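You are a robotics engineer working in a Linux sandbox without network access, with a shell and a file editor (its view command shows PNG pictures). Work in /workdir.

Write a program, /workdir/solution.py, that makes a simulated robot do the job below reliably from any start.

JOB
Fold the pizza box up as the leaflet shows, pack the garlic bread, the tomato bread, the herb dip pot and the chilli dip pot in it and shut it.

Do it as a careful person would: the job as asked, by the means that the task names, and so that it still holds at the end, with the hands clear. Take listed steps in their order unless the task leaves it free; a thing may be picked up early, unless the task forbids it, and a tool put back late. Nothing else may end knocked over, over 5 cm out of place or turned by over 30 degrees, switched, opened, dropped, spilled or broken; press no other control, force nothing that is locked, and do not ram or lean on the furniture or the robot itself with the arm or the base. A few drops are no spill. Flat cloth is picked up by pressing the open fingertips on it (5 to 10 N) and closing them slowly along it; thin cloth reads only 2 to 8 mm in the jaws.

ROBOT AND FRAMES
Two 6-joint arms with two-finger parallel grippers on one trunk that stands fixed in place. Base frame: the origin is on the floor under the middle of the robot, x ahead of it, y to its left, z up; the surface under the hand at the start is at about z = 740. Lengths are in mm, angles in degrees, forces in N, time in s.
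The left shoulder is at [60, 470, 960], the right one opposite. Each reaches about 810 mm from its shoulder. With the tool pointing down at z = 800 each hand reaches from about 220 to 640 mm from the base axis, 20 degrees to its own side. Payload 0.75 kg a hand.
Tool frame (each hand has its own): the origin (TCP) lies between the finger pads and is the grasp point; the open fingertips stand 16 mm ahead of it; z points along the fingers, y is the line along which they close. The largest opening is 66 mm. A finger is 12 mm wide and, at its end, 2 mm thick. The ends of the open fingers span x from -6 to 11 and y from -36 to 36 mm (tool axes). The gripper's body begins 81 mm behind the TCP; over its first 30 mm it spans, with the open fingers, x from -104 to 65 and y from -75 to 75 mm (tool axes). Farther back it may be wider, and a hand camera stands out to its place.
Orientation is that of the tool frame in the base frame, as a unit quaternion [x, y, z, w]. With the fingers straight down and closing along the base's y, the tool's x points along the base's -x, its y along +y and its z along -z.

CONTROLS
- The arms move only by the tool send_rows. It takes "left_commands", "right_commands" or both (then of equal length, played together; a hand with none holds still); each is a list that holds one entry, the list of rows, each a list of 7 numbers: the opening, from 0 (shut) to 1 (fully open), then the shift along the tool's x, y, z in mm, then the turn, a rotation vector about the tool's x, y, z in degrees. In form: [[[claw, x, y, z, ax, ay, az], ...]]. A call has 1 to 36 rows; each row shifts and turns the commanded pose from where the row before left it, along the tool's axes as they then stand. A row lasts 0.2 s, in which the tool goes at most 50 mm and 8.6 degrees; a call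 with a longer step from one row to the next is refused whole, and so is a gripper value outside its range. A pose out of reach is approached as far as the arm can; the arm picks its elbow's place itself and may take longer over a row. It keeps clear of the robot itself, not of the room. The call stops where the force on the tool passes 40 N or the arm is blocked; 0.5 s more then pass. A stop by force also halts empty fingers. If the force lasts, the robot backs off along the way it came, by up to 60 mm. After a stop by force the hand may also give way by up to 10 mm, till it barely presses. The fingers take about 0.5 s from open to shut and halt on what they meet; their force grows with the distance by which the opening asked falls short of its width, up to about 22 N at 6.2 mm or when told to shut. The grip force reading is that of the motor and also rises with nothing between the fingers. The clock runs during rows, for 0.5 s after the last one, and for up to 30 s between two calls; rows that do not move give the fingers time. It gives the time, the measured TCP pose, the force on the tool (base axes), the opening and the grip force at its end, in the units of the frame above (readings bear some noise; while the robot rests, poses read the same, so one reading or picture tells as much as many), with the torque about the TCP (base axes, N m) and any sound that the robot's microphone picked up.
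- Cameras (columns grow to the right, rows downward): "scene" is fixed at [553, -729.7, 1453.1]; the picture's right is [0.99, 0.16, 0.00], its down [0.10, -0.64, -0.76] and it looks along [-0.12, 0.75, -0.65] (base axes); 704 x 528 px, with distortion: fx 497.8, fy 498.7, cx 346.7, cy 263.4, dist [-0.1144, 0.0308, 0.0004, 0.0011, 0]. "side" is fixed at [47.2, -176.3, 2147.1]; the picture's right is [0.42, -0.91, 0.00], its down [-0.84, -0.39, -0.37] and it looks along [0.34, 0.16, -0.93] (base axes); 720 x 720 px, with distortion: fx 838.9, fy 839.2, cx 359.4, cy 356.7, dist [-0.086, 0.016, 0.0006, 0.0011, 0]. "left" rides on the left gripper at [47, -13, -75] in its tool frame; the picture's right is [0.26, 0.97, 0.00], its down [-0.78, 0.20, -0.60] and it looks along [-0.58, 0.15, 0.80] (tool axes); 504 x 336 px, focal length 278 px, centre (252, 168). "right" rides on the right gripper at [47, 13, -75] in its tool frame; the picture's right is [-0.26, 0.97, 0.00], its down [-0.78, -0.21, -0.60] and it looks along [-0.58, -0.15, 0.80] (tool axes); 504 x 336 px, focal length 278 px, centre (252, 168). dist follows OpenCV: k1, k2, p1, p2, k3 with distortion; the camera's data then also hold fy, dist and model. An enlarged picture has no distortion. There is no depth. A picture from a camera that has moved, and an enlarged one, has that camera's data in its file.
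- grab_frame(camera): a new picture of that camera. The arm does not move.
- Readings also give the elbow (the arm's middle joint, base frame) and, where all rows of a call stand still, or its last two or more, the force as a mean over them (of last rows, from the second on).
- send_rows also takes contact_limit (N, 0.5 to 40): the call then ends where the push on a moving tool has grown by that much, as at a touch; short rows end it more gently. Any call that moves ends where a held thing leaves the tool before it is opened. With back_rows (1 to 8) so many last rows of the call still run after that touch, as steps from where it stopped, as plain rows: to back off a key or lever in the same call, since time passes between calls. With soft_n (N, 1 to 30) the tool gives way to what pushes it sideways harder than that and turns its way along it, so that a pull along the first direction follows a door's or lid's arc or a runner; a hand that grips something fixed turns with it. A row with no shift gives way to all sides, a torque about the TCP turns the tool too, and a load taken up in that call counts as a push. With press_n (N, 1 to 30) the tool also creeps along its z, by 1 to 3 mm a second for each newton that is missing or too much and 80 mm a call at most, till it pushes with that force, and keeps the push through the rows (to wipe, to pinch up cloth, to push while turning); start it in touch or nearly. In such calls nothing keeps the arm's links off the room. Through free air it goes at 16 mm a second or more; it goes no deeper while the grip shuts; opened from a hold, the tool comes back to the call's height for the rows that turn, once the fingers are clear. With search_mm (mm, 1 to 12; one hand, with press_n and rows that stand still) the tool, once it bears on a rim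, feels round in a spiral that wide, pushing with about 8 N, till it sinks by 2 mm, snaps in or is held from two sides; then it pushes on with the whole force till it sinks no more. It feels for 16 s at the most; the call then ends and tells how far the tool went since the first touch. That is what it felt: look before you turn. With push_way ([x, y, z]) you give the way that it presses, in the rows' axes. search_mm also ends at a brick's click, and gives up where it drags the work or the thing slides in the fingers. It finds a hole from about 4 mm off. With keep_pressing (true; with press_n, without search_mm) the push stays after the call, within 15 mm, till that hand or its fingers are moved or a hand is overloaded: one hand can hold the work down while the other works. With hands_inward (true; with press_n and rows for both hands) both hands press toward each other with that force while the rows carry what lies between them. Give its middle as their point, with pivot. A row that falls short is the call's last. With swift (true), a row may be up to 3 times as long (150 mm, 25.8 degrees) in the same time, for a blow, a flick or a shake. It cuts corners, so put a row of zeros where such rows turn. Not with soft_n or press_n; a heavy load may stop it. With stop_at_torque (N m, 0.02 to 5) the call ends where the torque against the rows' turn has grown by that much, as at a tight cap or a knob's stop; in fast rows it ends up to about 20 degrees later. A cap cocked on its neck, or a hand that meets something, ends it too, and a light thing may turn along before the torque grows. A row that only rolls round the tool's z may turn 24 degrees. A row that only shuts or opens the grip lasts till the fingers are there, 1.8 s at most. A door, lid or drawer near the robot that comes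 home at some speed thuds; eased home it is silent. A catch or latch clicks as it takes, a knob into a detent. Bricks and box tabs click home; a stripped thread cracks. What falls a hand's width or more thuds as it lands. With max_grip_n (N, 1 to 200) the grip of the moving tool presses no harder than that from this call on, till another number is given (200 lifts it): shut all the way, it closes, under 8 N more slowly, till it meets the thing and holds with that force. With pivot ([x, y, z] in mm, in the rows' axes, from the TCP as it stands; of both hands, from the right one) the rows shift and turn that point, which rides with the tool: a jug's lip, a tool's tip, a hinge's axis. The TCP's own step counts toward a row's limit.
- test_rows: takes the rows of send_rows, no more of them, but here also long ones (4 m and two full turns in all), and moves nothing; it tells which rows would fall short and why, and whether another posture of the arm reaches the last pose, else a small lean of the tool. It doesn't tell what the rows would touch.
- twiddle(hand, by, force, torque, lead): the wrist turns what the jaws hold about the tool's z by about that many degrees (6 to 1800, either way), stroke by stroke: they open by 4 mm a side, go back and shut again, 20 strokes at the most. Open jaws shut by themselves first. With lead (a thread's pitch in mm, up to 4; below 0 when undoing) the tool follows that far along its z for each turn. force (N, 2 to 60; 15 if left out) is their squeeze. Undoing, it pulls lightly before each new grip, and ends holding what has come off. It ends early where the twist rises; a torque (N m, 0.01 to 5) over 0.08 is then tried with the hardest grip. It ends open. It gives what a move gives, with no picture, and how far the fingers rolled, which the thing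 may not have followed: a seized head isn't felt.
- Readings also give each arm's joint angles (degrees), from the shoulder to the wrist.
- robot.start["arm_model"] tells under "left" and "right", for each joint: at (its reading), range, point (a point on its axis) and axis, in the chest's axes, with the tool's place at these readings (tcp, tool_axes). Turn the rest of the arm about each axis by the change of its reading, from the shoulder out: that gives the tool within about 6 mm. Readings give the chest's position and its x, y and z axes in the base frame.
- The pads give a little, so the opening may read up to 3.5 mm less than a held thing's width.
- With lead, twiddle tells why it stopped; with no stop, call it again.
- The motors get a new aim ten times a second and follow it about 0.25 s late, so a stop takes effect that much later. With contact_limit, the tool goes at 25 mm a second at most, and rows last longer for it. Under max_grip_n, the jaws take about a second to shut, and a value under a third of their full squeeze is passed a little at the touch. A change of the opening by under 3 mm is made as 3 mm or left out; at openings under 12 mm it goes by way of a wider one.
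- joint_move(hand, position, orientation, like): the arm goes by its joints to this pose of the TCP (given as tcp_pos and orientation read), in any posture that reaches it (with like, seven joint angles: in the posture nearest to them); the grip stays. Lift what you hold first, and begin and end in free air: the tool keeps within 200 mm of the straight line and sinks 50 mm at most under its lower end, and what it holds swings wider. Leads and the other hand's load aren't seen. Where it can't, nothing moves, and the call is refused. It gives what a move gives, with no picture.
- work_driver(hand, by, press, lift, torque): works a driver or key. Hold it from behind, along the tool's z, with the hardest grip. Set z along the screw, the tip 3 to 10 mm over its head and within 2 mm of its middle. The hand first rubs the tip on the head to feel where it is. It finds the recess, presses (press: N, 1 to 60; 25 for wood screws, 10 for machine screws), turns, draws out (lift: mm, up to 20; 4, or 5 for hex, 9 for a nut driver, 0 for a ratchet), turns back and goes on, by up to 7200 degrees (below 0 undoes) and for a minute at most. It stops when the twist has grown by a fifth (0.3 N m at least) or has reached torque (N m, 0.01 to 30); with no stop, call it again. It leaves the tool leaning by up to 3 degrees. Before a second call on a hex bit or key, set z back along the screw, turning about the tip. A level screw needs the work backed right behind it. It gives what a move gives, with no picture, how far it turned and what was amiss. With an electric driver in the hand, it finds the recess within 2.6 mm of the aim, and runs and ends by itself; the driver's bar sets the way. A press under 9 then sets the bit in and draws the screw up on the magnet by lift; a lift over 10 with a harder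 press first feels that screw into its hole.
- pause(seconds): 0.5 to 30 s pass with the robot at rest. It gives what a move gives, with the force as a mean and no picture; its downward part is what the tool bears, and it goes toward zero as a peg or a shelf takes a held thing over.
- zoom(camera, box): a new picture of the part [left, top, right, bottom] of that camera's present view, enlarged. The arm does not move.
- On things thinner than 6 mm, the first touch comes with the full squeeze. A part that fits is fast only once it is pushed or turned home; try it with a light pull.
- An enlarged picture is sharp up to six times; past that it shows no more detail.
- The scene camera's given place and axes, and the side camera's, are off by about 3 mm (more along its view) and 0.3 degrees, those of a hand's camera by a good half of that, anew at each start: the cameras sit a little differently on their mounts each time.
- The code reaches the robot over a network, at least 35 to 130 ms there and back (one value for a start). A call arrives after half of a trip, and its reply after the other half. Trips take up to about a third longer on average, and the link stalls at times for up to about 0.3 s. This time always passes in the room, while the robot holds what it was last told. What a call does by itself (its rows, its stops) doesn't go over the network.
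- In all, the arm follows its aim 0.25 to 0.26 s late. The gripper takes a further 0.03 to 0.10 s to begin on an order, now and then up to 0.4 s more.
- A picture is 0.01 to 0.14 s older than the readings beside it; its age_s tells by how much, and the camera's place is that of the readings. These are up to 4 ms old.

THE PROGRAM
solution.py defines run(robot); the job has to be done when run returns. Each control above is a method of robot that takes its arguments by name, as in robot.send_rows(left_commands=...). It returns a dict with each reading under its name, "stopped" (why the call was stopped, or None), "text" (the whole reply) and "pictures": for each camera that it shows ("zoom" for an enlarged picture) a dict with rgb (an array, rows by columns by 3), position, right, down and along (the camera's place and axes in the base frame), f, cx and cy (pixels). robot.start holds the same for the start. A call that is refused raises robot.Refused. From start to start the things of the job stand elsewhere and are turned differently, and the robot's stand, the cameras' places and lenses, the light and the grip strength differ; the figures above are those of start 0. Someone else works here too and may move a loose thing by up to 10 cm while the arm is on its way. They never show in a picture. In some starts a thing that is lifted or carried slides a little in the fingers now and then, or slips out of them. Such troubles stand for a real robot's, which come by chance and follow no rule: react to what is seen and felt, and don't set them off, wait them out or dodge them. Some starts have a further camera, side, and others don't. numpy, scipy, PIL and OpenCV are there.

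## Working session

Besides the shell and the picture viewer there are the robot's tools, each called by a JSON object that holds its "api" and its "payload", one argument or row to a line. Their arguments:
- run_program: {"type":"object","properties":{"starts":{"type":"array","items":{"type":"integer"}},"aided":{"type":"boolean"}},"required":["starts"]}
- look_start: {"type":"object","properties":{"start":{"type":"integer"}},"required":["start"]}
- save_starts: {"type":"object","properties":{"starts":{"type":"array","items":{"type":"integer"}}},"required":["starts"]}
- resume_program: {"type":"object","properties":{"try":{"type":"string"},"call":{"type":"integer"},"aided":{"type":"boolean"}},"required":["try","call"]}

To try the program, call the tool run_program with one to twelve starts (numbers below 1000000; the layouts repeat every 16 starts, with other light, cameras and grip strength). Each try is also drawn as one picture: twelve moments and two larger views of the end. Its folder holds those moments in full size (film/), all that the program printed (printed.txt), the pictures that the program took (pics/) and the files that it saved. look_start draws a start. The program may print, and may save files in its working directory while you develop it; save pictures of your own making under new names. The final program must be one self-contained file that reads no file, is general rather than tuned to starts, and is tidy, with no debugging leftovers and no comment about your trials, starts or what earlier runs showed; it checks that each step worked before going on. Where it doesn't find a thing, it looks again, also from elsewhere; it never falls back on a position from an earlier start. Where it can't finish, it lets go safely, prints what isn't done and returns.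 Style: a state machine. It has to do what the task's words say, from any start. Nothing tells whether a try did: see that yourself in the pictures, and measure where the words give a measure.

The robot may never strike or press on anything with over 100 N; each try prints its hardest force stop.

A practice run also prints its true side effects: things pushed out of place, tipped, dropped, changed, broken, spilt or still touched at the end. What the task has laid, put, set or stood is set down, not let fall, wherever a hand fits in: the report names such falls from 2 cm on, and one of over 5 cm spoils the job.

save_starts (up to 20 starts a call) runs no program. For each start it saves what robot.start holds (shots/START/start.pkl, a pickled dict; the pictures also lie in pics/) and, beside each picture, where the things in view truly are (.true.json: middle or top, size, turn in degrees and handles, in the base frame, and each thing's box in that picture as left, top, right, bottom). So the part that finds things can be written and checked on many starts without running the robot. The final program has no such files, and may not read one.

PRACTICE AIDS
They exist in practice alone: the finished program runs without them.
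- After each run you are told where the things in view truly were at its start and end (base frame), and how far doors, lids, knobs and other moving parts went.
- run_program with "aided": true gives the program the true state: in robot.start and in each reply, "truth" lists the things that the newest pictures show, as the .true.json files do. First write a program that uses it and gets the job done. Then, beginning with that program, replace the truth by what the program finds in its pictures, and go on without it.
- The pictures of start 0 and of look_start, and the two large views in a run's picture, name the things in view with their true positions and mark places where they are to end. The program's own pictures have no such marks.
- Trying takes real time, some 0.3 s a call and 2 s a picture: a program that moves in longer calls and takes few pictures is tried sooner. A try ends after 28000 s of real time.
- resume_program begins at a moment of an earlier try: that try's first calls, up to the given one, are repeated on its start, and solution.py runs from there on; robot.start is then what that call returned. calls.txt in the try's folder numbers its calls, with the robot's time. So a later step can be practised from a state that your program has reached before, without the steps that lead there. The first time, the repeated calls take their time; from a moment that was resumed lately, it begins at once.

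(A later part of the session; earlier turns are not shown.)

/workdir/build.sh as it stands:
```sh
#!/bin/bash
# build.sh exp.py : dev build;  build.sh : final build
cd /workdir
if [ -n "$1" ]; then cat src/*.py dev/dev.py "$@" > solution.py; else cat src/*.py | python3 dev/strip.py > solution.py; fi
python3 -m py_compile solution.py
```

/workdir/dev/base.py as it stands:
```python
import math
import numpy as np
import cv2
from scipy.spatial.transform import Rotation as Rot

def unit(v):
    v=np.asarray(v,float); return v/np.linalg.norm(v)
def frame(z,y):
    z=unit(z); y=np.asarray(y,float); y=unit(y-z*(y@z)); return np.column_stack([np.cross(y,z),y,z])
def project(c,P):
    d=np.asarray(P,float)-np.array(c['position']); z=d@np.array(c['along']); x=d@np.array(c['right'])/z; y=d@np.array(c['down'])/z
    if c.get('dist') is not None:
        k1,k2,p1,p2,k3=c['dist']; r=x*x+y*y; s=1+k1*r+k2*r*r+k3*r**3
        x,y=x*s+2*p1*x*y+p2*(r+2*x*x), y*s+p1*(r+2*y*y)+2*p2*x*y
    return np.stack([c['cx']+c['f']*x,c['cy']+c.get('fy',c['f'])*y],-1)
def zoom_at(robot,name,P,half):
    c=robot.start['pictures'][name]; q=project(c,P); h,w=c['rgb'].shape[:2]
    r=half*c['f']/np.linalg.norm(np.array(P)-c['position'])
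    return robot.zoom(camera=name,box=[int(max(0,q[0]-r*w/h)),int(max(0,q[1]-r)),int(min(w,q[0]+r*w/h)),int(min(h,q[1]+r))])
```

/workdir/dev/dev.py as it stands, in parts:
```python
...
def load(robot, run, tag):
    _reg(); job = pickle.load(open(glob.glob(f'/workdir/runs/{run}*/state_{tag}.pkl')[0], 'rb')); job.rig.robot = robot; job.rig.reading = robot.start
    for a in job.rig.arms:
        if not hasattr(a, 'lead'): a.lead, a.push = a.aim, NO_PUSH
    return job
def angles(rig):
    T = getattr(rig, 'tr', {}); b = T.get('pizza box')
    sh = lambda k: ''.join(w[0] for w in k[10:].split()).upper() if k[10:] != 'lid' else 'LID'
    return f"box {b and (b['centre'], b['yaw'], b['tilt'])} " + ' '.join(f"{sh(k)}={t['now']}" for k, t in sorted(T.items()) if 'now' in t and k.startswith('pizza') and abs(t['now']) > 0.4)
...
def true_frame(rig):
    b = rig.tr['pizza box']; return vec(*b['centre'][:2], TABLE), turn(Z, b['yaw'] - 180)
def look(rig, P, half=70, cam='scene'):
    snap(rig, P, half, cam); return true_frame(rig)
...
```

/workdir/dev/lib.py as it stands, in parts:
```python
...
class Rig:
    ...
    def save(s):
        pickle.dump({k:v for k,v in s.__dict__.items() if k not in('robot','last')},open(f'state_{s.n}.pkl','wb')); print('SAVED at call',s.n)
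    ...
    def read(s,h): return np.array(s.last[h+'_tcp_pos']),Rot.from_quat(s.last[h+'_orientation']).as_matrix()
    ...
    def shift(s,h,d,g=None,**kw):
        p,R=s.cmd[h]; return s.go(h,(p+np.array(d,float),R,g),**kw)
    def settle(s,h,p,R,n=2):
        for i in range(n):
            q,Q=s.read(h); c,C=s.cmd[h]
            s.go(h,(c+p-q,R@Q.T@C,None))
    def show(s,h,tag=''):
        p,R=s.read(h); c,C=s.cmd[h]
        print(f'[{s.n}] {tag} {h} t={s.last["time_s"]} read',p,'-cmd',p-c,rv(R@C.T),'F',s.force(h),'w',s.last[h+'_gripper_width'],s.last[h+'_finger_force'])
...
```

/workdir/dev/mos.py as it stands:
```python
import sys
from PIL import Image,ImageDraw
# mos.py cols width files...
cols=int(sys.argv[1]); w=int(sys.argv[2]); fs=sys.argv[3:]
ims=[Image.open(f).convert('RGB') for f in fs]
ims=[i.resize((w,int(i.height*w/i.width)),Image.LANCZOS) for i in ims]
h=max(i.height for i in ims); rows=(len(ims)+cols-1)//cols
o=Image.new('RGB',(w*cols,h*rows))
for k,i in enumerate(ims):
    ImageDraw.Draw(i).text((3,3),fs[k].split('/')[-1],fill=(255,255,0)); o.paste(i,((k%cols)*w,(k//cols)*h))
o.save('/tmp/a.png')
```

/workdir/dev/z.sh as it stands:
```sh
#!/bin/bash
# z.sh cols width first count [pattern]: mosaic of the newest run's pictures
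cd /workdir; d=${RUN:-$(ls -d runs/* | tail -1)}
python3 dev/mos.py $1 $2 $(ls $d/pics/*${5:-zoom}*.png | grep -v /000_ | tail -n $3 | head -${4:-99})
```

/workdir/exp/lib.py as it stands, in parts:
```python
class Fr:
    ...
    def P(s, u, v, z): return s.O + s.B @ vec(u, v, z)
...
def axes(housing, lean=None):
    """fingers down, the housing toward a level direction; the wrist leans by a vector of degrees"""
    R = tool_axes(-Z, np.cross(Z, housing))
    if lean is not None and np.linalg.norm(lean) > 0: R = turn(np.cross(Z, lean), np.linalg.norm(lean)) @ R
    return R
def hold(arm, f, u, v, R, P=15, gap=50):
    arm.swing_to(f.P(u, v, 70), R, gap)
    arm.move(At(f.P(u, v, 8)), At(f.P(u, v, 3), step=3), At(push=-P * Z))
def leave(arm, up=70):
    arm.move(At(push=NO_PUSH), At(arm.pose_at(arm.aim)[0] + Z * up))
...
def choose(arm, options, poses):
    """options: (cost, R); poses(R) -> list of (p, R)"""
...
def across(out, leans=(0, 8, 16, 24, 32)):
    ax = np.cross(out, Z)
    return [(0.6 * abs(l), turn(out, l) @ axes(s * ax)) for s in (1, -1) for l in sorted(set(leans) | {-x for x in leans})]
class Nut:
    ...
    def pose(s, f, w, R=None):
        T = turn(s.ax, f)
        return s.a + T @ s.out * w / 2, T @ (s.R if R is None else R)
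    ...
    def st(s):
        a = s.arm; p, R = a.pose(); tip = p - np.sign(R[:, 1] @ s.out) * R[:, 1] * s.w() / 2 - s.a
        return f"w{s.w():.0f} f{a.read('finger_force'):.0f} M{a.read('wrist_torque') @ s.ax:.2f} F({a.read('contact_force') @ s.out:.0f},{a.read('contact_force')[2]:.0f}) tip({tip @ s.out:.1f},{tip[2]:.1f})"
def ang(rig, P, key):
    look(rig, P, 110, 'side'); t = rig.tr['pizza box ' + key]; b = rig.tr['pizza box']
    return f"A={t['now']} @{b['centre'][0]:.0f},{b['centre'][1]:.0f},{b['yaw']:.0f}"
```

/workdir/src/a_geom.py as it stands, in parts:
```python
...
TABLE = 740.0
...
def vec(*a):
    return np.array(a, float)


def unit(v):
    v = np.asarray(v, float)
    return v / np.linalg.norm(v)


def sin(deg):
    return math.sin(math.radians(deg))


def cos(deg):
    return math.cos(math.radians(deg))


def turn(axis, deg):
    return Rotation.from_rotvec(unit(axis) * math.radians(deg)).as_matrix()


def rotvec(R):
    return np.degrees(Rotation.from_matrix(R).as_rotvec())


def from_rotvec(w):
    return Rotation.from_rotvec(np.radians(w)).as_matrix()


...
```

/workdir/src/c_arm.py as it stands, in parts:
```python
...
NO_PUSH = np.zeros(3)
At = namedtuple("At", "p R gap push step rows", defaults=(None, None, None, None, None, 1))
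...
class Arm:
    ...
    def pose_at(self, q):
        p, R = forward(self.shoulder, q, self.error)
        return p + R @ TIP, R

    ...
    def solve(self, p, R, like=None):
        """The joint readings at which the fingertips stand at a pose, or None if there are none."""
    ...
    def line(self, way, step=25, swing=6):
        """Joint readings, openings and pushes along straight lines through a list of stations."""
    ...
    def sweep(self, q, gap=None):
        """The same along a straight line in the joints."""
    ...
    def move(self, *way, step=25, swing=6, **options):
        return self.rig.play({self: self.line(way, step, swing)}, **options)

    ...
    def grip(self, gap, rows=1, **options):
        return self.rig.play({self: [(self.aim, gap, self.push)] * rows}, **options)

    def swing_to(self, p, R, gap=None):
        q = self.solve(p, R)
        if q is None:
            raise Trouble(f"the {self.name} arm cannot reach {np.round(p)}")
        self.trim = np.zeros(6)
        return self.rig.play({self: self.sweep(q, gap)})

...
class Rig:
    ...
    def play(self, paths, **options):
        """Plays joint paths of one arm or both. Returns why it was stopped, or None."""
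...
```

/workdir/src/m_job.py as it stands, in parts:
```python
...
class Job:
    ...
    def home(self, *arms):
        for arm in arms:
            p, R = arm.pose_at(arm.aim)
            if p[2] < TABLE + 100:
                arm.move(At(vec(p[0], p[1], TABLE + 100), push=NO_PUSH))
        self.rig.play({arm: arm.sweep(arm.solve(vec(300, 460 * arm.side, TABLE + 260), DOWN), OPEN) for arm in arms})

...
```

```bash
cd /workdir && head -9 runs/023_start0/printed.txt; dev/z.sh 3 450 26 9
```

```text
lean 0.0 q [ -53.7   33.8  102.8    1.2   43.  -136.2]
down w66 f0 M0.29 F(-1,10) tip(6.4,1.7)
slid w66 f0 M0.39 F(5,12) tip(5.8,1.1) A=0.0 @421,93,170
press w65 f0 M-0.87 F(6,26) tip(7.8,-0.8)
grip w54 f11 M-0.67 F(1,25) tip(8.1,-0.8) A=0.3 @421,93,170
2 w54 f10 M-0.77 F(6,26) tip(8.1,-0.9) A=5.9 @421,93,170
8 w54 f10 M-0.75 F(4,22) tip(7.9,-0.7) A=12.8 @421,93,170
18 w53 f11 M-0.71 F(5,25) tip(7.7,-0.7) A=24.7 @421,93,170
30 w50 f8 M-0.52 F(5,24) tip(9.1,-0.5) A=37.7 @421,93,170
```

View /tmp/a.png

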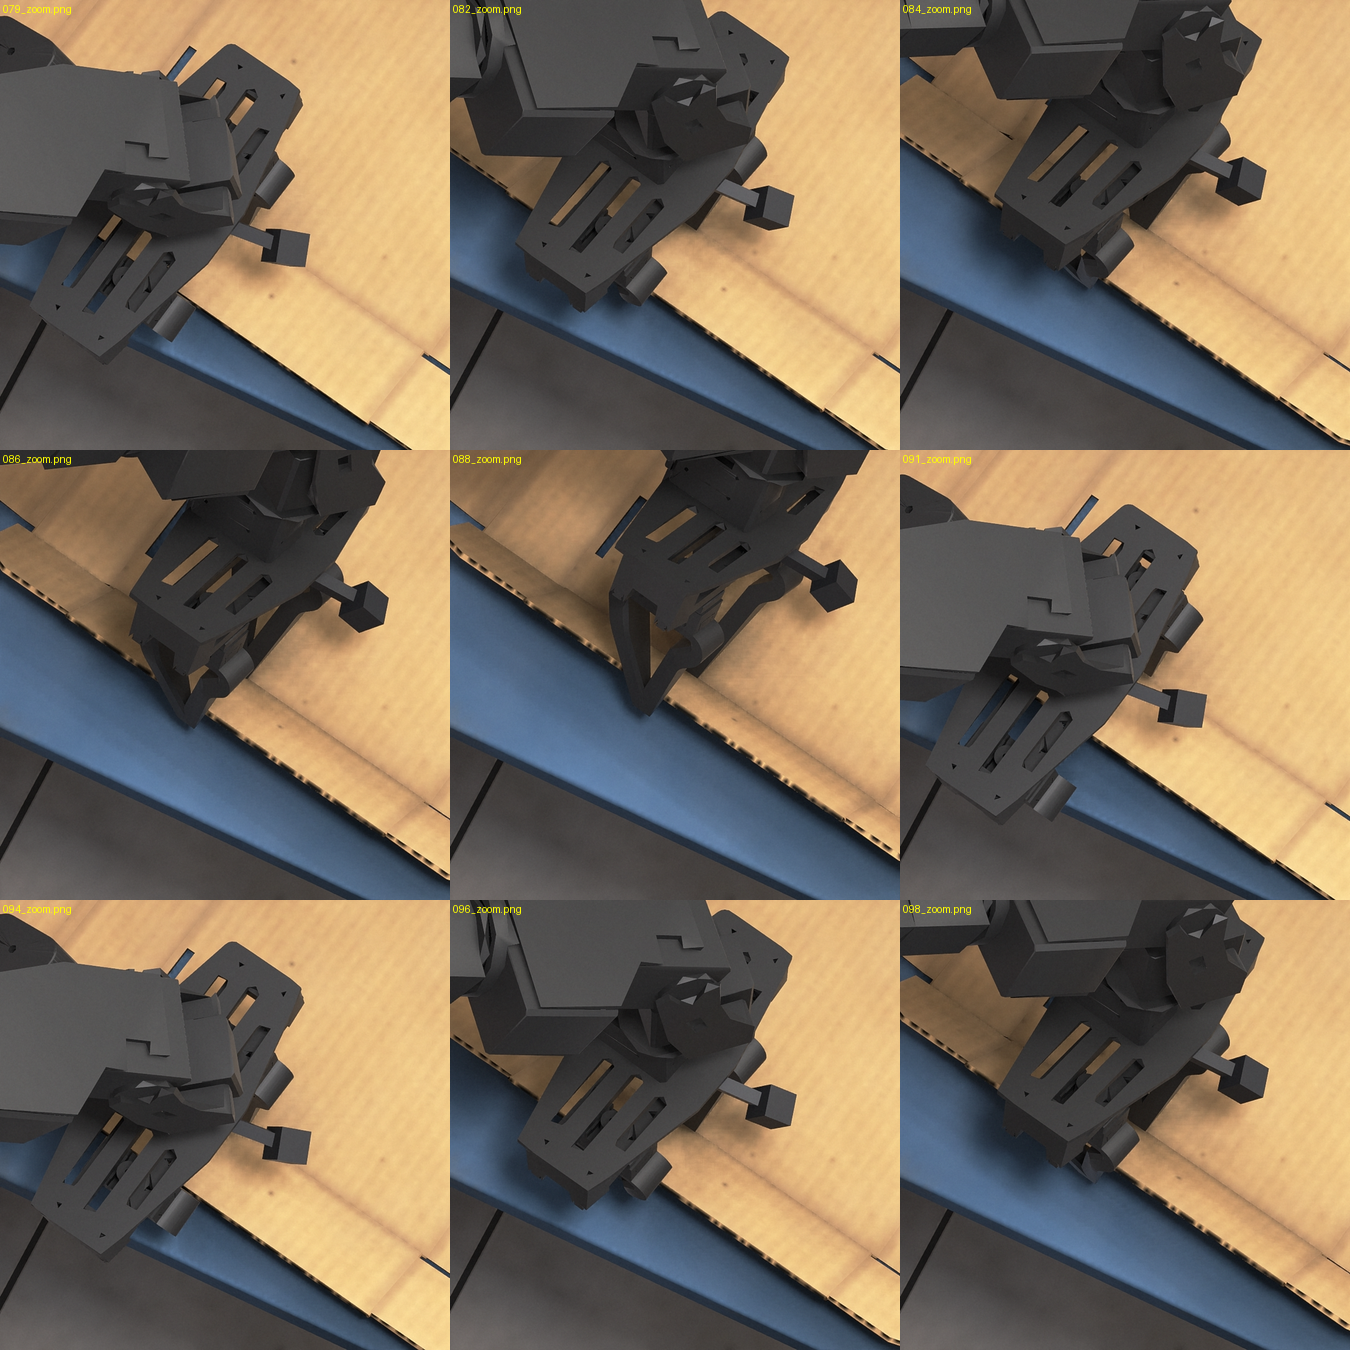

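```bash
cd /workdir && cat >> exp/lib.py <<'EOF'
def anyway(arm, p, leans=(0, 8, 16, 24, 32), spins=range(0, 360, 30), cost=lambda h: 0):
    back = unit((arm.shoulder - p) * [1, 1, 0])
    return [(0.6 * l + cost(turn(Z, s) @ X), axes(turn(Z, s) @ X, l * back)) for s in spins for l in leans]
def drag(job, f, g, P=8):
    rig = job.rig; spots = {job.left: vec(0, 50, 3), job.right: vec(0, -235, 3)}; Rs = {}
    w = rotvec(g.B @ f.B.T)
    for a, s in spots.items():
        Rs[a] = choose(a, across(f.U), lambda R: [(f.P(*s), R), (g.P(*s), from_rotvec(w) @ R)])
    rig.play({a: a.sweep(a.solve(f.P(*s) + 60 * Z, Rs[a]), 40) for a, s in spots.items()})
    rig.play({a: a.line([At(f.P(*s) + 6 * Z), At(f.P(*s), step=4), At(push=-P * Z)]) for a, s in spots.items()})
    n = int(max(np.linalg.norm(g.P(*s) - f.P(*s)) for s in spots.values()) / 6) + 2
    rig.play({a: a.line([At(g.P(*s), from_rotvec(w) @ Rs[a], rows=n)]) for a, s in spots.items()})
    for a in spots: show(a, 'dragged', g)
    rig.play({a: a.line([At(push=NO_PUSH), At(g.P(*s) + 60 * Z)]) for a, s in spots.items()})
def pry2(arm, hinge, out, L, N=12, top=44, log=None):
    n = Nut(arm, hinge - out * (62 - L), out, top=top)
    p, R = n.pose(-2.6, 66)
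    arm.swing_to(p + 60 * Z, R, 66); arm.move(At(p + 6 * Z)); arm.settle()
    arm.move(At(p, step=4), At(push=-n.P * Z)); o = [n.st()]
    arm.grip(0, max_grip_n=N); o.append(n.st())
    for fi in (2, 8, 18, 30, top):
        arm.move(At(*n.pose(fi, n.w()))); o.append(f"w{n.w():.0f}")
    print(*o, n.st(), log and log(), sep=' | ')
    arm.move(At(gap=66, push=-8 * Z, rows=3), max_grip_n=200)
    p, R = arm.pose_at(arm.aim)
    arm.move(At(push=NO_PUSH), At(p + 12 * out + 20 * Z), At(p + 12 * out + 60 * Z))
def over(arm, hinge, out, L, start, end, log=None, F=4, depth=12):
    def pt(a):
        r = L * cos(a) * out + L * sin(a) * Z - depth * Z if a <= 90 else (L - depth) * (cos(a) * out + sin(a) * Z) + 3 * (sin(a) * out - cos(a) * Z)
        return hinge + vec(r[0], r[1], max(r[2], 2)) - 33.5 * out
    def force(a): return F * a / 180 * (-sin(a) * out + cos(a) * Z) - 3 * np.clip((80 - a) / 30, 0, 1) * (cos(a) * out + sin(a) * Z)
    R = choose(arm, across(out), lambda R: [(pt(start) + 10 * out, R), (pt(90), R), (pt(end), R)])
    arm.swing_to(pt(start) + 8 * out + 60 * Z, R, 66); arm.move(At(pt(start) + 8 * out)); arm.settle()
    arm.move(At(pt(start), step=4), At(push=force(start)))
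    last = start
    for stop in (60, 90, 120, 150, end):
        arm.move(*[At(pt(a), push=force(a)) for a in np.linspace(last, stop, 5)[1:]]); last = stop
        d = arm.pose()[0] - pt(stop); Fm = arm.read('contact_force')
        print(stop, f"miss({d @ out:.0f},{d[2]:.0f}) F({Fm @ out:.0f},{Fm[2]:.0f})", log and log())
    arm.move(At(push=-15 * Z, rows=3)); print('pressed', log and log())
    arm.move(At(push=NO_PUSH), *[At(pt(a)) for a in np.linspace(end, 90, 5)[1:]], At(pt(90) + 15 * out + 40 * Z)); print('off', log and log())
EOF
cat > exp/e9.py <<'EOF'
def run(robot):
    job=load(robot,'009','cal'); rig=job.rig; L,Rt=job.left,job.right
    f=Fr(*look(rig,job.origin,150,'side')); g=Fr(vec(375,112,TABLE),turn(Z,-5))
    drag(job,f,g); job.home(L,Rt); f=Fr(*look(rig,job.origin,150,'side')); print(angles(rig)); save(job,'std')
    p=f.P(0,-215,3); hold(Rt,f,0,-215,choose(Rt,across(f.U),lambda R:[(p,R)]),P=27,gap=66); show(Rt,'hold',f)
    for s,key in ((-1,'right side'),(1,'left side')):
        f=Fr(*look(rig,job.origin,150,'side')); log=lambda: ang(rig,f.P(s*91.5,20,3),key)
        pry2(L,f.P(s*91.5,20,3),s*f.U,48,log=log); print('rest',log())
        f=Fr(*true_frame(rig))
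        over(L,f.P(s*91.5,0,1.5),s*f.U,48,rig.tr['pizza box '+key]['now'],175,log)
    job.home(L); look(rig,job.origin,200,'scene'); save(job,'walls')
EOF
./build.sh exp/lib.py exp/e9.py
```

```text
(no output)
```

{"api": "resume_program", "payload": {
  "try": "009_start0",
  "call": 42,
  "aided": true
}}

```text
start 0: the program ran to its end; ended at 180 s after 88 calls; force stops 0; side effects: pizza lid is still touched; picture: runs/024_start0/film.png
truly, at the start (base frame, mm): pizza box middle [421.0, 93.0, 741.0], turned 170.0 degrees; garlic bread middle [545.0, 350.0, 750.0], turned -57.0 degrees; pizza box inside top [421.0, 91.0, 743.0], turned 170.0 degrees; tomato bread middle [670.0, 433.0, 750.0], turned -63.0 degrees; herb dip pot middle [491.0, -306.0, 751.0], turned -114.0 degrees; chilli dip pot middle [623.0, -308.0, 751.0], turned -76.0 degrees; pizza box right front ear middle [328.0, 233.0, 741.0], turned to -0.0 degrees (shut 90.0, open 0.0); pizza box front wall middle [441.0, 212.0, 741.0], turned to -0.0 degrees (shut 90.0, open 0.0); pizza box wall top middle [446.0, 239.0, 741.0], turned to -0.0 degrees (shut 90.0, open 0.0); pizza box inner wall middle [450.0, 265.0, 741.0], turned to 0.0 degrees (shut 90.0, open 0.0); pizza box right side middle [307.0, 112.0, 741.0], turned to 0.0 degrees (shut 90.0, open 0.0); pizza box lid middle [382.0, -140.0, 741.0], turned to 0.0 degrees (shut 90.0, open 0.0); pizza box right lid wing middle [277.0, -126.0, 741.0], turned to 0.0 degrees (shut 90.0, open 0.0); pizza box back wall middle [401.0, -26.0, 741.0], turned to -0.0 degrees (shut 90.0, open 0.0); pizza box right back ear middle [287.0, -7.0, 741.0], turned to 0.0 degrees (shut 90.0, open 0.0); pizza box lid flap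 middle [364.0, -250.0, 741.0], turned to 0.0 degrees (shut 90.0, open 0.0)
truly, at the end (base frame, mm): pizza box middle [376.0, 109.0, 742.0], turned 177.0 degrees; garlic bread middle [545.0, 350.0, 750.0], turned -57.0 degrees; pizza box inside top [376.0, 107.0, 743.0], turned 177.0 degrees; tomato bread middle [670.0, 433.0, 750.0], turned -63.0 degrees; herb dip pot middle [491.0, -306.0, 751.0], turned -114.0 degrees; chilli dip pot middle [623.0, -308.0, 751.0], turned -76.0 degrees; pizza box lid middle [365.0, -127.0, 741.0], turned to 0.1 degrees (shut 90.0, open 0.0); pizza box back wall middle [370.0, -12.0, 741.0], turned to -0.0 degrees (shut 90.0, open 0.0); pizza box right lid wing middle [259.0, -125.0, 742.0], turned to 0.4 degrees (shut 90.0, open 0.0); pizza box left lid wing middle [470.0, -135.0, 742.0], turned to 0.3 degrees (shut 90.0, open 0.0); pizza box lid flap middle [359.0, -238.0, 742.0], turned to 0.2 degrees (shut 90.0, open 0.0); pizza box right back ear middle [271.0, -6.0, 765.0], turned to -7.2 degrees (shut 90.0, open 0.0); pizza box left back ear middle [475.0, -16.0, 762.0], turned to 1.4 degrees (shut 90.0, open 0.0); pizza box right side middle [281.0, 113.0, 765.0], turned to 80.4 degrees (shut 90.0, open 0.0); pizza box left side middle [481.0, 104.0, 762.0], turned to 55.4 degrees (shut 90.0, open 0.0); pump barrel middle [405.0, -382.0, 794.0], turned -90.0 degrees
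truly, parts that move: pizza box right front ear turns from 90 (shut) to 0 (open) degrees: -0 at the start, -19.5 to -0 on the way, -6.9 at the end; pizza box front wall turns from 90 (shut) to 0 (open) degrees: -0 at the start, -0.2 to 0.8 on the way, -0.1 at the end; pizza box wall top turns from 90 (shut) to 0 (open) degrees: -0 at the start, -0 to -0 on the way, -0 at the end; pizza box inner wall turns from 90 (shut) to 0 (open) degrees: 0 at the start, 0 to 0 on the way, -0 at the end; pizza box right side turns from 90 (shut) to 0 (open) degrees: 0 at the start, 0 to 146.2 on the way, 80.4 at the end; pizza box lid turns from 90 (shut) to 0 (open) degrees: 0 at the start, 0 to 2.4 on the way, 0.1 at the end; pizza box right lid wing turns from 90 (shut) to 0 (open) degrees: 0 at the start, 0 to 0.4 on the way, 0.4 at the end; pizza box back wall turns from 90 (shut) to 0 (open) degrees: -0 at the start, -0.7 to 0.3 on the way, -0 at the end
[46 70.6] dragged l [ 7.1 49.7  2.7] miss [ 7.1 -0.3 -0.3] F [ 7.5 -5.7  8.7] w 38.9 0.1 box ([395.0, 104.0, 741.0], 174.0, 0) 
[46 70.6] dragged r [  10.8 -239.8    3.2] miss [10.8 -4.8  0.2] F [ 6.4  2.7 12.3] w 39.2 0.1 box ([395.0, 104.0, 741.0], 174.0, 0) 
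box ([394.0, 104.0, 741.0], 174.0, 0) 
SAVED std call 52 t 78.9
[54 85.0] hold r [  -1.4 -216.4    2.6] miss [-1.4 -1.4 -0.4] F [ 2.5  2.5 26.7] w 65.2 0.0 box ([394.0, 104.0, 742.0], 174.0, 0) 
lean 0.0 q [ -57.    31.1  108.3    1.3   40.2 -143.5]
w66 f0 M-0.66 F(-0,24) tip(1.6,-1.1) | w56 f11 M-0.79 F(-3,20) tip(1.9,-1.2) | w56 | w55 | w55 | w50 | w44 | w44 f11 M-0.44 F(6,25) tip(10.6,-0.4) | A=48.6 @394,104,174
rest A=19.8 @396,103,174
60 miss(11,-4) F(5,-4) A=39.8 @396,103,174
90 miss(8,-1) F(10,4) A=77.9 @397,103,174
120 miss(9,-1) F(9,4) A=97.9 @397,103,174
150 miss(5,1) F(7,10) A=136.2 @397,103,174
175 miss(8,13) F(12,28) A=142.1 @397,103,174
pressed A=146.2 @397,103,174
off A=80.6 @397,103,174
lean 0.0 q [-39.7  60.9  47.8   1.2  70.9  53.9]
w65 f0 M0.60 F(-4,24) tip(-0.1,-0.0) | w61 f11 M-0.42 F(6,25) tip(2.9,-0.2) | w61 | w60 | w59 | w52 | w4 | w4 f0 M0.10 F(5,10) tip(9.6,1.1) | A=15.8 @395,103,174
rest A=15.8 @394,104,174
60 miss(6,-13) F(13,-3) A=34.0 @380,108,177
90 miss(9,4) F(12,-2) A=66.3 @379,108,177
120 miss(9,-6) F(10,1) A=84.3 @379,108,177
150 miss(16,2) F(12,6) A=98.2 @379,108,177
175 miss(22,10) F(11,8) A=100.6 @379,108,177
pressed A=103.7 @379,108,177
off A=55.4 @376,109,177
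SAVED walls call 130 t 180.3
```

```bash
cd /workdir && cat >> exp/lib.py <<'EOF'
def clamp(arm, hinge, out, L, start, top, log=None, deep=26, back=0, place=None):
    ax = np.cross(out, Z)
    def edge(a): return hinge + out * (L * cos(a) + 1.5 * sin(a)) + Z * (L * sin(a) - 1.5 * cos(a))
    d = min(deep, edge(start)[2] - hinge[2] - 6.5)
    def w(a): return d * cos(a) / sin(a) + 3 / sin(a)
    def mid(a): return edge(a) - out * w(a) / 2 - d * Z
    def rolled(a, R): return hinge + turn(ax, a) @ (mid(90) - hinge), turn(ax, a) @ R
    R = choose(arm, across(out), lambda R: [(mid(start) + 60 * Z, R), (mid(start), R), rolled(0, R), rolled(top / 2, R), rolled(top, R)])
    arm.swing_to(mid(start) + 60 * Z, R, min(66, w(start) + 22)); arm.move(At(mid(start))); arm.settle(1.5)
    st = lambda: f"w{arm.read('gripper_width'):.1f} f{arm.read('finger_force'):.0f} M{arm.read('wrist_torque') @ ax:.2f} F({arm.read('contact_force') @ out:.0f},{arm.read('contact_force')[2]:.0f}) {log and log()}"
    arm.grip(0, max_grip_n=200); print(f'clamp d{d:.0f} lean{np.degrees(np.arcsin(R[2,0])):.0f}', st())
    arm.move(*[At(mid(a), push=-3 * Z) for a in np.linspace(start, 90, 8)[1:]]); print('  up', st())
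    if top:
        arm.move(*[At(*rolled(a, R)) for a in np.linspace(0, top, 9)[1:]]); print('  roll', st())
        arm.move(*[At(*rolled(a, R)) for a in np.linspace(top, back, 7)[1:]])
    if place: place(arm)
    arm.move(At(gap=40, push=NO_PUSH, rows=3)); arm.shift(50 * Z); print('  off', log and log())
EOF
cat > exp/e10.py <<'EOF'
def run(robot):
    job=load(robot,'024','std'); rig=job.rig; L,Rt=job.left,job.right
    for s,key in ((-1,'right side'),(1,'left side')):
        f=Fr(*look(rig,job.origin,150,'side')); log=lambda: ang(rig,f.P(s*91.5,20,3),key)
        pry2(L,f.P(s*91.5,20,3),s*f.U,48,log=log); print('rest',log())
        for top in (30,48):
            f=Fr(*true_frame(rig))
            clamp(L,f.P(s*91.5,20,1.5),s*f.U,48,rig.tr['pizza box '+key]['now'],top,log)
    job.home(L); look(rig,job.origin,200,'scene'); save(job,'walls')
EOF
./build.sh exp/lib.py exp/e10.py
```

```text
(no output)
```

{"api": "resume_program", "payload": {
  "try": "024_start0",
  "call": 52,
  "aided": true
}}

```text
start 0: the program ran to its end; ended at 210 s after 93 calls; force stops 0; side effects: none; picture: runs/025_start0/film.png
truly, at the start (base frame, mm): pizza box middle [421.0, 93.0, 741.0], turned 170.0 degrees; garlic bread middle [545.0, 350.0, 750.0], turned -57.0 degrees; pizza box inside top [421.0, 91.0, 743.0], turned 170.0 degrees; tomato bread middle [670.0, 433.0, 750.0], turned -63.0 degrees; herb dip pot middle [491.0, -306.0, 751.0], turned -114.0 degrees; chilli dip pot middle [623.0, -308.0, 751.0], turned -76.0 degrees; pizza box right front ear middle [328.0, 233.0, 741.0], turned to -0.0 degrees (shut 90.0, open 0.0); pizza box front wall middle [441.0, 212.0, 741.0], turned to -0.0 degrees (shut 90.0, open 0.0); pizza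 box wall top middle [446.0, 239.0, 741.0], turned to -0.0 degrees (shut 90.0, open 0.0); pizza box inner wall middle [450.0, 265.0, 741.0], turned to 0.0 degrees (shut 90.0, open 0.0); pizza box right side middle [307.0, 112.0, 741.0], turned to 0.0 degrees (shut 90.0, open 0.0); pizza box lid middle [382.0, -140.0, 741.0], turned to 0.0 degrees (shut 90.0, open 0.0); pizza box right lid wing middle [277.0, -126.0, 741.0], turned to 0.0 degrees (shut 90.0, open 0.0); pizza box back wall middle [401.0, -26.0, 741.0], turned to -0.0 degrees (shut 90.0, open 0.0); pizza box right back ear middle [287.0, -7.0, 741.0], turned to 0.0 degrees (shut 90.0, open 0.0); pizza box lid flap middle [364.0, -250.0, 741.0], turned to 0.0 degrees (shut 90.0, open 0.0)
truly, at the end (base frame, mm): pizza box middle [371.0, 111.0, 742.0], turned 176.0 degrees; garlic bread middle [545.0, 350.0, 750.0], turned -57.0 degrees; pizza box inside top [371.0, 110.0, 743.0], turned 176.0 degrees; tomato bread middle [670.0, 433.0, 750.0], turned -63.0 degrees; herb dip pot middle [491.0, -306.0, 751.0], turned -114.0 degrees; chilli dip pot middle [623.0, -308.0, 751.0], turned -76.0 degrees; pump barrel middle [405.0, -492.0, 794.0], turned -90.0 degrees; pump plunger middle [405.0, -438.0, 811.0], turned -90.0 degrees; pump barrel middle [405.0, -382.0, 794.0], turned -90.0 degrees; pump plunger middle [405.0, -548.0, 811.0], turned -90.0 degrees; pizza box right front ear middle [278.0, 240.0, 764.0], turned to -1.0 degrees (shut 90.0, open 0.0); pizza box inner wall middle [382.0, 286.0, 742.0], turned to -0.0 degrees (shut 90.0, open 0.0); pizza box wall top middle [380.0, 259.0, 742.0], turned to -0.1 degrees (shut 90.0, open 0.0); pizza box lid flap middle [349.0, -235.0, 742.0], turned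 to 0.2 degrees (shut 90.0, open 0.0); pizza box front wall middle [378.0, 232.0, 742.0], turned to 0.2 degrees (shut 90.0, open 0.0); sauce jar middle [570.0, -545.0, 780.0], turned -93.0 degrees
truly, parts that move: pizza box right front ear turns from 90 (shut) to 0 (open) degrees: -0 at the start, -1.1 to -0 on the way, -1 at the end; pizza box front wall turns from 90 (shut) to 0 (open) degrees: -0 at the start, -0 to 0.9 on the way, 0.2 at the end; pizza box wall top turns from 90 (shut) to 0 (open) degrees: -0 at the start, -0.1 to -0 on the way, -0.1 at the end; pizza box inner wall turns from 90 (shut) to 0 (open) degrees: 0 at the start, 0 to 0 on the way, -0 at the end; pizza box right side turns from 90 (shut) to 0 (open) degrees: 0 at the start, 0 to 135.2 on the way, 68.6 at the end; pizza box lid turns from 90 (shut) to 0 (open) degrees: 0 at the start, 0 to 0 on the way, 0 at the end; pizza box right lid wing turns from 90 (shut) to 0 (open) degrees: 0 at the start, 0 to 0.1 on the way, 0.1 at the end; pizza box back wall turns from 90 (shut) to 0 (open) degrees: -0 at the start, -0.3 to 0.3 on the way, -0.1 at the end
lean 0.0 q [ -57.    31.1  108.3    1.3   40.2 -143.5]
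w66 f0 M-0.66 F(-4,19) tip(0.0,-0.8) | w58 f10 M-0.51 F(-6,21) tip(2.1,-0.9) | w58 | w57 | w56 | w46 | w44 | w44 f11 M-0.35 F(9,27) tip(12.5,-0.2) | A=49.1 @392,105,174
rest A=20.2 @406,99,174
clamp d9 lean0 w17.6 f22 M-0.27 F(0,4) A=28.1 @407,100,175
  up w8.7 f23 M-0.26 F(3,2) A=46.2 @429,99,174
  roll w8.4 f22 M-0.17 F(7,9) A=79.1 @430,98,174
  off A=38.0 @431,100,173
clamp d22 lean8 w9.8 f22 M-0.31 F(-3,10) A=63.3 @428,98,174
  up w2.2 f22 M-0.20 F(5,4) A=87.4 @422,103,173
  roll w2.2 f23 M-0.26 F(7,3) A=135.2 @427,100,173
  off A=69.6 @429,100,173
lean 32.0 q [-27.5  57.9  60.3 -35.7  55.1 -93.4]
w66 f0 M0.09 F(5,22) tip(1.1,-0.9) | w64 f10 M-0.00 F(4,21) tip(2.3,-0.7) | w63 | w63 | w62 | w54 | w0 | w0 f0 M0.08 F(-1,15) tip(8.6,-0.2) | A=17.2 @425,102,174
rest A=17.2 @418,101,175
clamp d6 lean8 w23.5 f22 M-0.29 F(-4,9) A=26.6 @417,101,175
  up w10.6 f22 M-0.28 F(8,0) A=48.6 @384,109,175
  roll w10.4 f22 M-0.41 F(1,10) A=80.0 @387,106,174
  off A=39.8 @380,106,176
clamp d23 lean0 w2.8 f22 M-0.36 F(2,10) A=83.8 @398,100,175
  up w2.2 f22 M-0.19 F(8,2) A=87.3 @378,106,177
  roll w2.2 f22 M-0.25 F(1,2) A=134.8 @372,108,177
  off A=69.9 @371,111,176
SAVED walls call 145 t 209.8
```

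```bash
cd /workdir && cat >> exp/lib.py <<'EOF'
def leaning(out, tilts=(0, 10, 20), leans=(0, 8, 16, 24, 32)):
    ax = np.cross(out, Z)
    return [(c + 0.5 * abs(t), turn(ax, t) @ R) for c, R in across(out, leans) for t in tilts]
def ear(arm, f, su, sv, wall, log, r=40, start=0, end_gap=13, cost=lambda R: 0):
    out, fw = su * f.U, sv * f.V
    a = out * cos(wall) + Z * sin(wall); n = -out * sin(wall) + Z * cos(wall)
    H = f.P(su * 91.5, sv * 93.5, 1.5) + 39 * a
    def at(b, gap, R):
        e = fw * cos(b) + n * sin(b); m = -fw * sin(b) + n * cos(b)
        K = H + r * e - (1.5 + 6 * max(cos(b), 0) + 9 * max(sin(b), 0)) * m
        y = R[:, 1] * np.sign(R[:, 1] @ out)
        return At(K + 14 * R[:, 2] + y * gap / 2, R, gap, push=m * max(b, 0) / 70)
    plan = [(start - 18, 30), (0, 30), (20, 40), (40, 55), (60, 66), (80, 66), (100, 66), (120, 62), (135, 54), (150, 40)]
    R = choose(arm, [(c + cost(R), R) for c, R in leaning(out)], lambda R: [at(b, g, R)[:2] for b, g in plan])
    s = at(*plan[0], R)
    arm.swing_to(s.p + 50 * Z, R, 30); arm.move(s); arm.settle(1.5)
    arm.move(*[at(b, g, R) for b, g in plan[1:7]], step=10); o = [f'lean {R[:,2] @ f.B * 57}', log()]
    arm.move(*[at(b, g, R) for b, g in plan[7:]], step=10); o.append(log())
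    last = f.P(su * 91.5, sv * 93.5, 1.5) - fw * r - R[:, 2] * 25 - out * 4
    arm.move(At(last, gap=end_gap, push=NO_PUSH, rows=4), At(rows=2)); o += [f"w{arm.read('gripper_width')} f{arm.read('finger_force')}", log()]
    arm.move(At(last - out * 12, gap=60, rows=3), At(last - out * 12 + 60 * Z)); print(*o, 'off', log(), sep=' | ')
def hold2(arm, f, u, v, P=20, away=None):
    p = f.P(u, v, 3)
    hold(arm, f, u, v, choose(arm, [(c + (0 if away is None else 20 * (R[:, 0] @ away > 0)), R) for c, R in across(f.U)], lambda R: [(p, R)]), P=P, gap=50)
def two(rig, P, *keys):
    look(rig, P, 80, 'side'); b = rig.tr['pizza box']
    return '/'.join(str(rig.tr['pizza box ' + k]['now']) if 'pizza box ' + k in rig.tr else '?' for k in keys) + f" @{b['centre'][0]:.0f},{b['centre'][1]:.0f},{b['yaw']:.0f}"
EOF
cat > exp/e11.py <<'EOF'
def run(robot):
    job=load(robot,'025','walls'); rig=job.rig; L,Rt=job.left,job.right
    for sv,arm,other,v,nm in ((1,L,Rt,-215,'front'),(-1,Rt,L,100,'back')):
        f=Fr(*look(rig,job.origin,150,'side')); hold2(other,f,0,v,away=-sv*f.V)
        for su,key in ((-1,'right'),(1,'left')):
            f=Fr(*look(rig,job.origin,150,'side')); log=lambda: two(rig,f.P(su*91.5,sv*90,25),f'{key} {nm} ear',f'{key} side')
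            ear(arm,f,su,sv,69,log,cost=lambda R: 15*(R[:,0]@f.V*sv>0))
        leave(other); job.home(L,Rt)
    look(rig,f.O,170,'scene'); look(rig,f.O,170,'side'); save(job,'ears')
EOF
./build.sh exp/lib.py exp/e11.py
```

```text
(no output)
```

{"api": "resume_program", "payload": {
  "try": "025_start0",
  "call": 145,
  "aided": true
}}

```text
start 0: the program ran to its end; ended at 295 s after 68 calls; force stops 0; side effects: none; picture: runs/026_start0/film.png
truly, at the start (base frame, mm): pizza box middle [421.0, 93.0, 741.0], turned 170.0 degrees; garlic bread middle [545.0, 350.0, 750.0], turned -57.0 degrees; pizza box inside top [421.0, 91.0, 743.0], turned 170.0 degrees; tomato bread middle [670.0, 433.0, 750.0], turned -63.0 degrees; herb dip pot middle [491.0, -306.0, 751.0], turned -114.0 degrees; chilli dip pot middle [623.0, -308.0, 751.0], turned -76.0 degrees; pizza box right front ear middle [328.0, 233.0, 741.0], turned to -0.0 degrees (shut 90.0, open 0.0); pizza box front wall middle [441.0, 212.0, 741.0], turned to -0.0 degrees (shut 90.0, open 0.0); pizza box wall top middle [446.0, 239.0, 741.0], turned to -0.0 degrees (shut 90.0, open 0.0); pizza box inner wall middle [450.0, 265.0, 741.0], turned to 0.0 degrees (shut 90.0, open 0.0); pizza box right side middle [307.0, 112.0, 741.0], turned to 0.0 degrees (shut 90.0, open 0.0); pizza box lid middle [382.0, -140.0, 741.0], turned to 0.0 degrees (shut 90.0, open 0.0); pizza box right lid wing middle [277.0, -126.0, 741.0], turned to 0.0 degrees (shut 90.0, open 0.0); pizza box back wall middle [401.0, -26.0, 741.0], turned to -0.0 degrees (shut 90.0, open 0.0); pizza box right back ear middle [287.0, -7.0, 741.0], turned to 0.0 degrees (shut 90.0, open 0.0); pizza box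 lid flap middle [364.0, -250.0, 741.0], turned to 0.0 degrees (shut 90.0, open 0.0)
truly, at the end (base frame, mm): pizza box middle [369.0, 112.0, 742.0], turned 176.0 degrees; garlic bread middle [545.0, 350.0, 750.0], turned -57.0 degrees; pizza box inside top [369.0, 110.0, 743.0], turned 176.0 degrees; tomato bread middle [670.0, 433.0, 750.0], turned -63.0 degrees; herb dip pot middle [491.0, -306.0, 751.0], turned -114.0 degrees; chilli dip pot middle [623.0, -308.0, 751.0], turned -76.0 degrees; pump barrel middle [405.0, -492.0, 794.0], turned -90.0 degrees; pump plunger middle [405.0, -438.0, 811.0], turned -90.0 degrees; pump barrel middle [405.0, -382.0, 794.0], turned -90.0 degrees; pump plunger middle [405.0, -548.0, 811.0], turned -90.0 degrees; pizza box inner wall middle [381.0, 286.0, 742.0], turned to -0.1 degrees (shut 90.0, open 0.0); pizza box right front ear middle [303.0, 211.0, 774.0], turned to 88.3 degrees (shut 90.0, open 0.0); pizza box wall top middle [379.0, 259.0, 742.0], turned to 0.1 degrees (shut 90.0, open 0.0); pizza box lid flap middle [343.0, -235.0, 742.0], turned to 0.2 degrees (shut 90.0, open 0.0); pizza box front wall middle [377.0, 232.0, 742.0], turned to 0.2 degrees (shut 90.0, open 0.0); sauce jar middle [570.0, -545.0, 780.0], turned -93.0 degrees
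truly, parts that move: pizza box right front ear turns from 90 (shut) to 0 (open) degrees: -0 at the start, -1.1 to 171 on the way, 88.3 at the end; pizza box front wall turns from 90 (shut) to 0 (open) degrees: -0 at the start, -0.7 to 0.9 on the way, 0.2 at the end; pizza box wall top turns from 90 (shut) to 0 (open) degrees: -0 at the start, -0.2 to 0.1 on the way, 0.1 at the end; pizza box inner wall turns from 90 (shut) to 0 (open) degrees: 0 at the start, -0.1 to 0 on the way, -0.1 at the end; pizza box right side turns from 90 (shut) to 0 (open) degrees: 0 at the start, 0 to 135.2 on the way, 69.6 at the end; pizza box lid turns from 90 (shut) to 0 (open) degrees: 0 at the start, 0 to 0.3 on the way, 0.1 at the end; pizza box right lid wing turns from 90 (shut) to 0 (open) degrees: 0 at the start, 0 to 0.2 on the way, 0.2 at the end; pizza box back wall turns from 90 (shut) to 0 (open) degrees: -0 at the start, -0.3 to 1.3 on the way, -0.1 at the end
lean [  0.   0. -57.] | 108.0/87.3 @371,111,176 | 158.6/63.9 @371,111,176 | w12.9 f1.0 | 171.0/79.5 @371,111,176 | off | 90.9/69.7 @371,111,176
lean [  0.   0. -57.] | 103.8/81.1 @371,111,176 | 149.8/67.7 @371,111,176 | w12.3 f0.9 | 169.0/87.7 @371,111,176 | off | 90.8/70.1 @371,111,176
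  >> 260.1 right hand out of reach, approached as far as the arm can: row 17 (row 17: the arm would meet the robot's body; short by 5.0 mm and 1.0 degrees)
  >> 263.7 right hand out of reach, approached as far as the arm can: row 1 (row 1: the arm would meet the robot's body; short by 4.0 mm and 1.0 degrees)
lean [  0.   0. -57.] | 89.9/69.6 @370,112,176 | 152.7/62.3 @370,112,176 | w14.3 f4.4 | 172.0/70.0 @370,112,177 | off | 93.5/69.9 @371,112,177
lean [  9.5  15.7 -54. ] | 100.1/70.2 @370,112,177 | 154.6/61.5 @370,112,177 | w13.4 f1.5 | 167.6/78.8 @369,111,176 | off | 90.8/78.8 @369,112,176
SAVED ears call 213 t 294.6
```

```bash
cd /workdir && dev/z.sh 2 640 2
```

```text
(no output)
```

View /tmp/a.png

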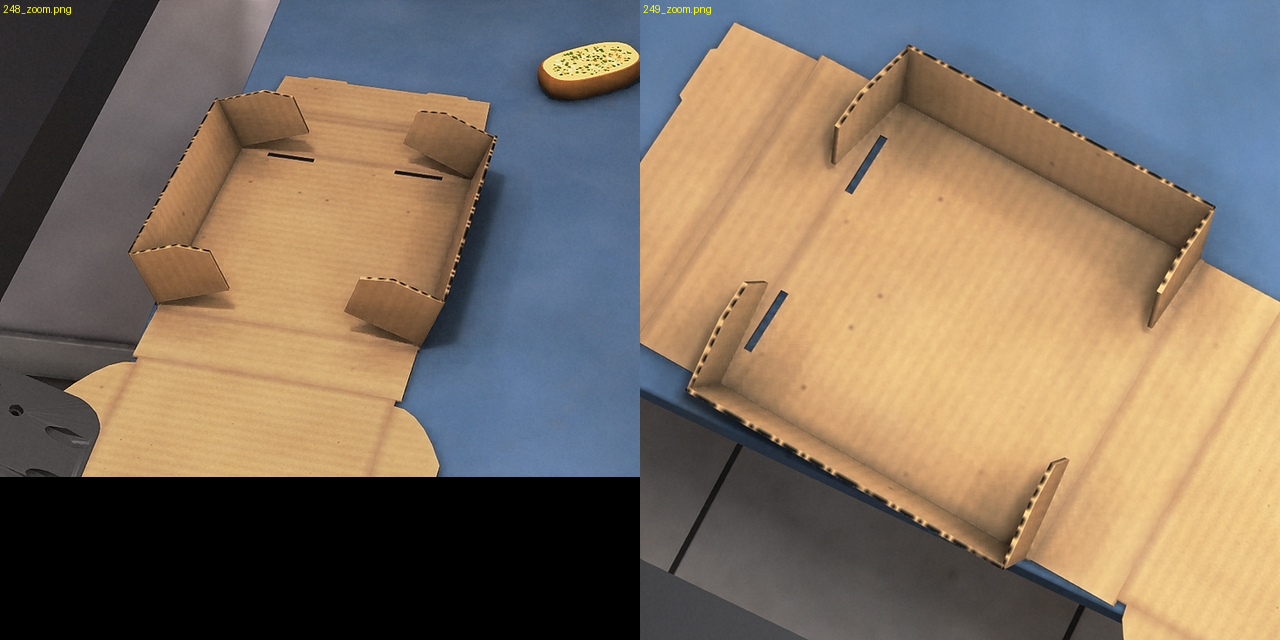

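```bash
cd /workdir && cat >> exp/lib.py <<'EOF'
def chain(a, psi, r, t=0):
    """(v, z) of a point on the inner wall, t off its middle plane to the outer side"""
    m = (a + psi) / 2
    return vec(96.3 + 47.7 * cos(a) + 7 * cos(m) + r * cos(psi) + t * sin(psi), 1.5 + 47.7 * sin(a) + 7 * sin(m) + r * sin(psi) - t * cos(psi))
def front(rig, f):
    look(rig, f.P(0, 110, 30), 110, 'side'); T = rig.tr; b = T['pizza box']
    g = lambda k: f"{T['pizza box ' + k]['now']:.0f}" if 'pizza box ' + k in T else '?'
    return f"FW {g('front wall')} {g('wall top')} {g('inner wall')} ears {g('right front ear')} {g('left front ear')} sides {g('right side')} {g('left side')} @{b['centre'][0]:.0f},{b['centre'][1]:.0f},{b['yaw']:.0f}"
def hold_base(arm, f, P=18):
    p = f.P(0, -55, 4.5)
    hold(arm, f, 0, -55, choose(arm, [(0.3 * abs(t), turn(f.V, t) @ axes(-f.V, -l * f.V)) for l in (25, 32) for t in (0, -10, -20)], lambda R: [(p, R), (p + 70 * Z, R)]), P=P, gap=12)
EOF
cat > exp/e12.py <<'EOF'
def run(robot):
    job=load(robot,'026','ears'); rig=job.rig; L,Rt=job.left,job.right
    f=Fr(*look(rig,job.origin,150,'side')); log=lambda: front(rig,f)
    pry2(L,f.P(0,151,3),f.V,47.7,log=log); print('rest',log()); f=Fr(*true_frame(rig))
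    psi=rig.tr['pizza box wall top']['now']+rig.tr['pizza box inner wall']['now']
    hold_base(Rt,f); show(Rt,'hold',f)
    e=chain(0,psi,47.7,1.5); d=e[1]-8; w=d*cos(psi)/sin(psi)+3/sin(psi); print(e,d,w)
    def mid(a,ps,w): e=chain(a,ps,47.7,1.5); return f.P(0,e[0]-w/2,e[1]-d)
    R=choose(L,across(f.V),lambda R:[(mid(0,psi,w),R),(mid(90,100,4),R)])
    L.swing_to(mid(0,psi,w)+60*Z,R,min(66,w+20)); L.move(At(mid(0,psi,w))); L.settle(1.5); L.grip(0); print('clamp',L.read('gripper_width'),log())
    for a,ps,ww in ((20,45,10),(45,70,6),(70,90,3),(88,105,3)):
        L.move(At(mid(a,ps,ww)),step=6); print(a,L.read('gripper_width'),L.read('contact_force')@f.B,log())
    L.move(At(mid(65,80,3)),step=8); L.grip(66,3); L.shift(40*Z); print('off',log()); save(job,'front')
    a0=rig.tr['pizza box front wall']['now']; ps0=a0+rig.tr['pizza box wall top']['now']+rig.tr['pizza box inner wall']['now']
    R=turn(f.U,-15)@R; y=R[:,1]*np.sign(R[:,1]@f.V)
    def st(a,ps,gap=None,F=0,dv=0):
        if ps<=105: e=chain(a,ps,47.7,1.5)+vec(6+dv,-12)
        else: e=chain(a,ps,33,2.5)
        if gap is None: gap=min(66,(98.5-e[0])/(y@f.V))
        return At(f.P(0,*e)+y*gap/2,R,gap,push=F*(-sin(ps)*f.V+cos(ps)*Z))
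    L.move(At(st(a0,ps0,50,0,10).p+40*Z,R,50),st(a0,ps0,50,0,10)); print('behind',log())
    for way in ([(a0,ps0,50),(65,85,50,1),(80,105,50,2)],[(86,120,60,3),(90,135,66,3),(90,150,66,3)],[(90,165,66,4),(90,180,60,4)],[(90,195,48,4),(90,210,None,5)],[(90,225,None,5),(90,240,None,5)],[(90,255,None,4)]):
        L.move(*[st(*x) for x in way],step=6); print(way[-1],L.pose()[0]@f.B-st(*way[-1]).p@f.B,L.read('gripper_width'),L.read('finger_force'),L.read('contact_force')@f.B,log())
    L.move(At(f.P(0,93,20),turn(f.U,15)@R,0,NO_PUSH,rows=4),At(rows=3)); print('squeeze',L.read('gripper_width'),log())
    L.grip(40,3); L.shift(70*Z); print('off',log())
    leave(Rt); job.home(L,Rt); look(rig,f.O,170,'scene'); look(rig,f.O,170,'side'); save(job,'locked')
EOF
./build.sh exp/lib.py exp/e12.py
```

```text
(no output)
```

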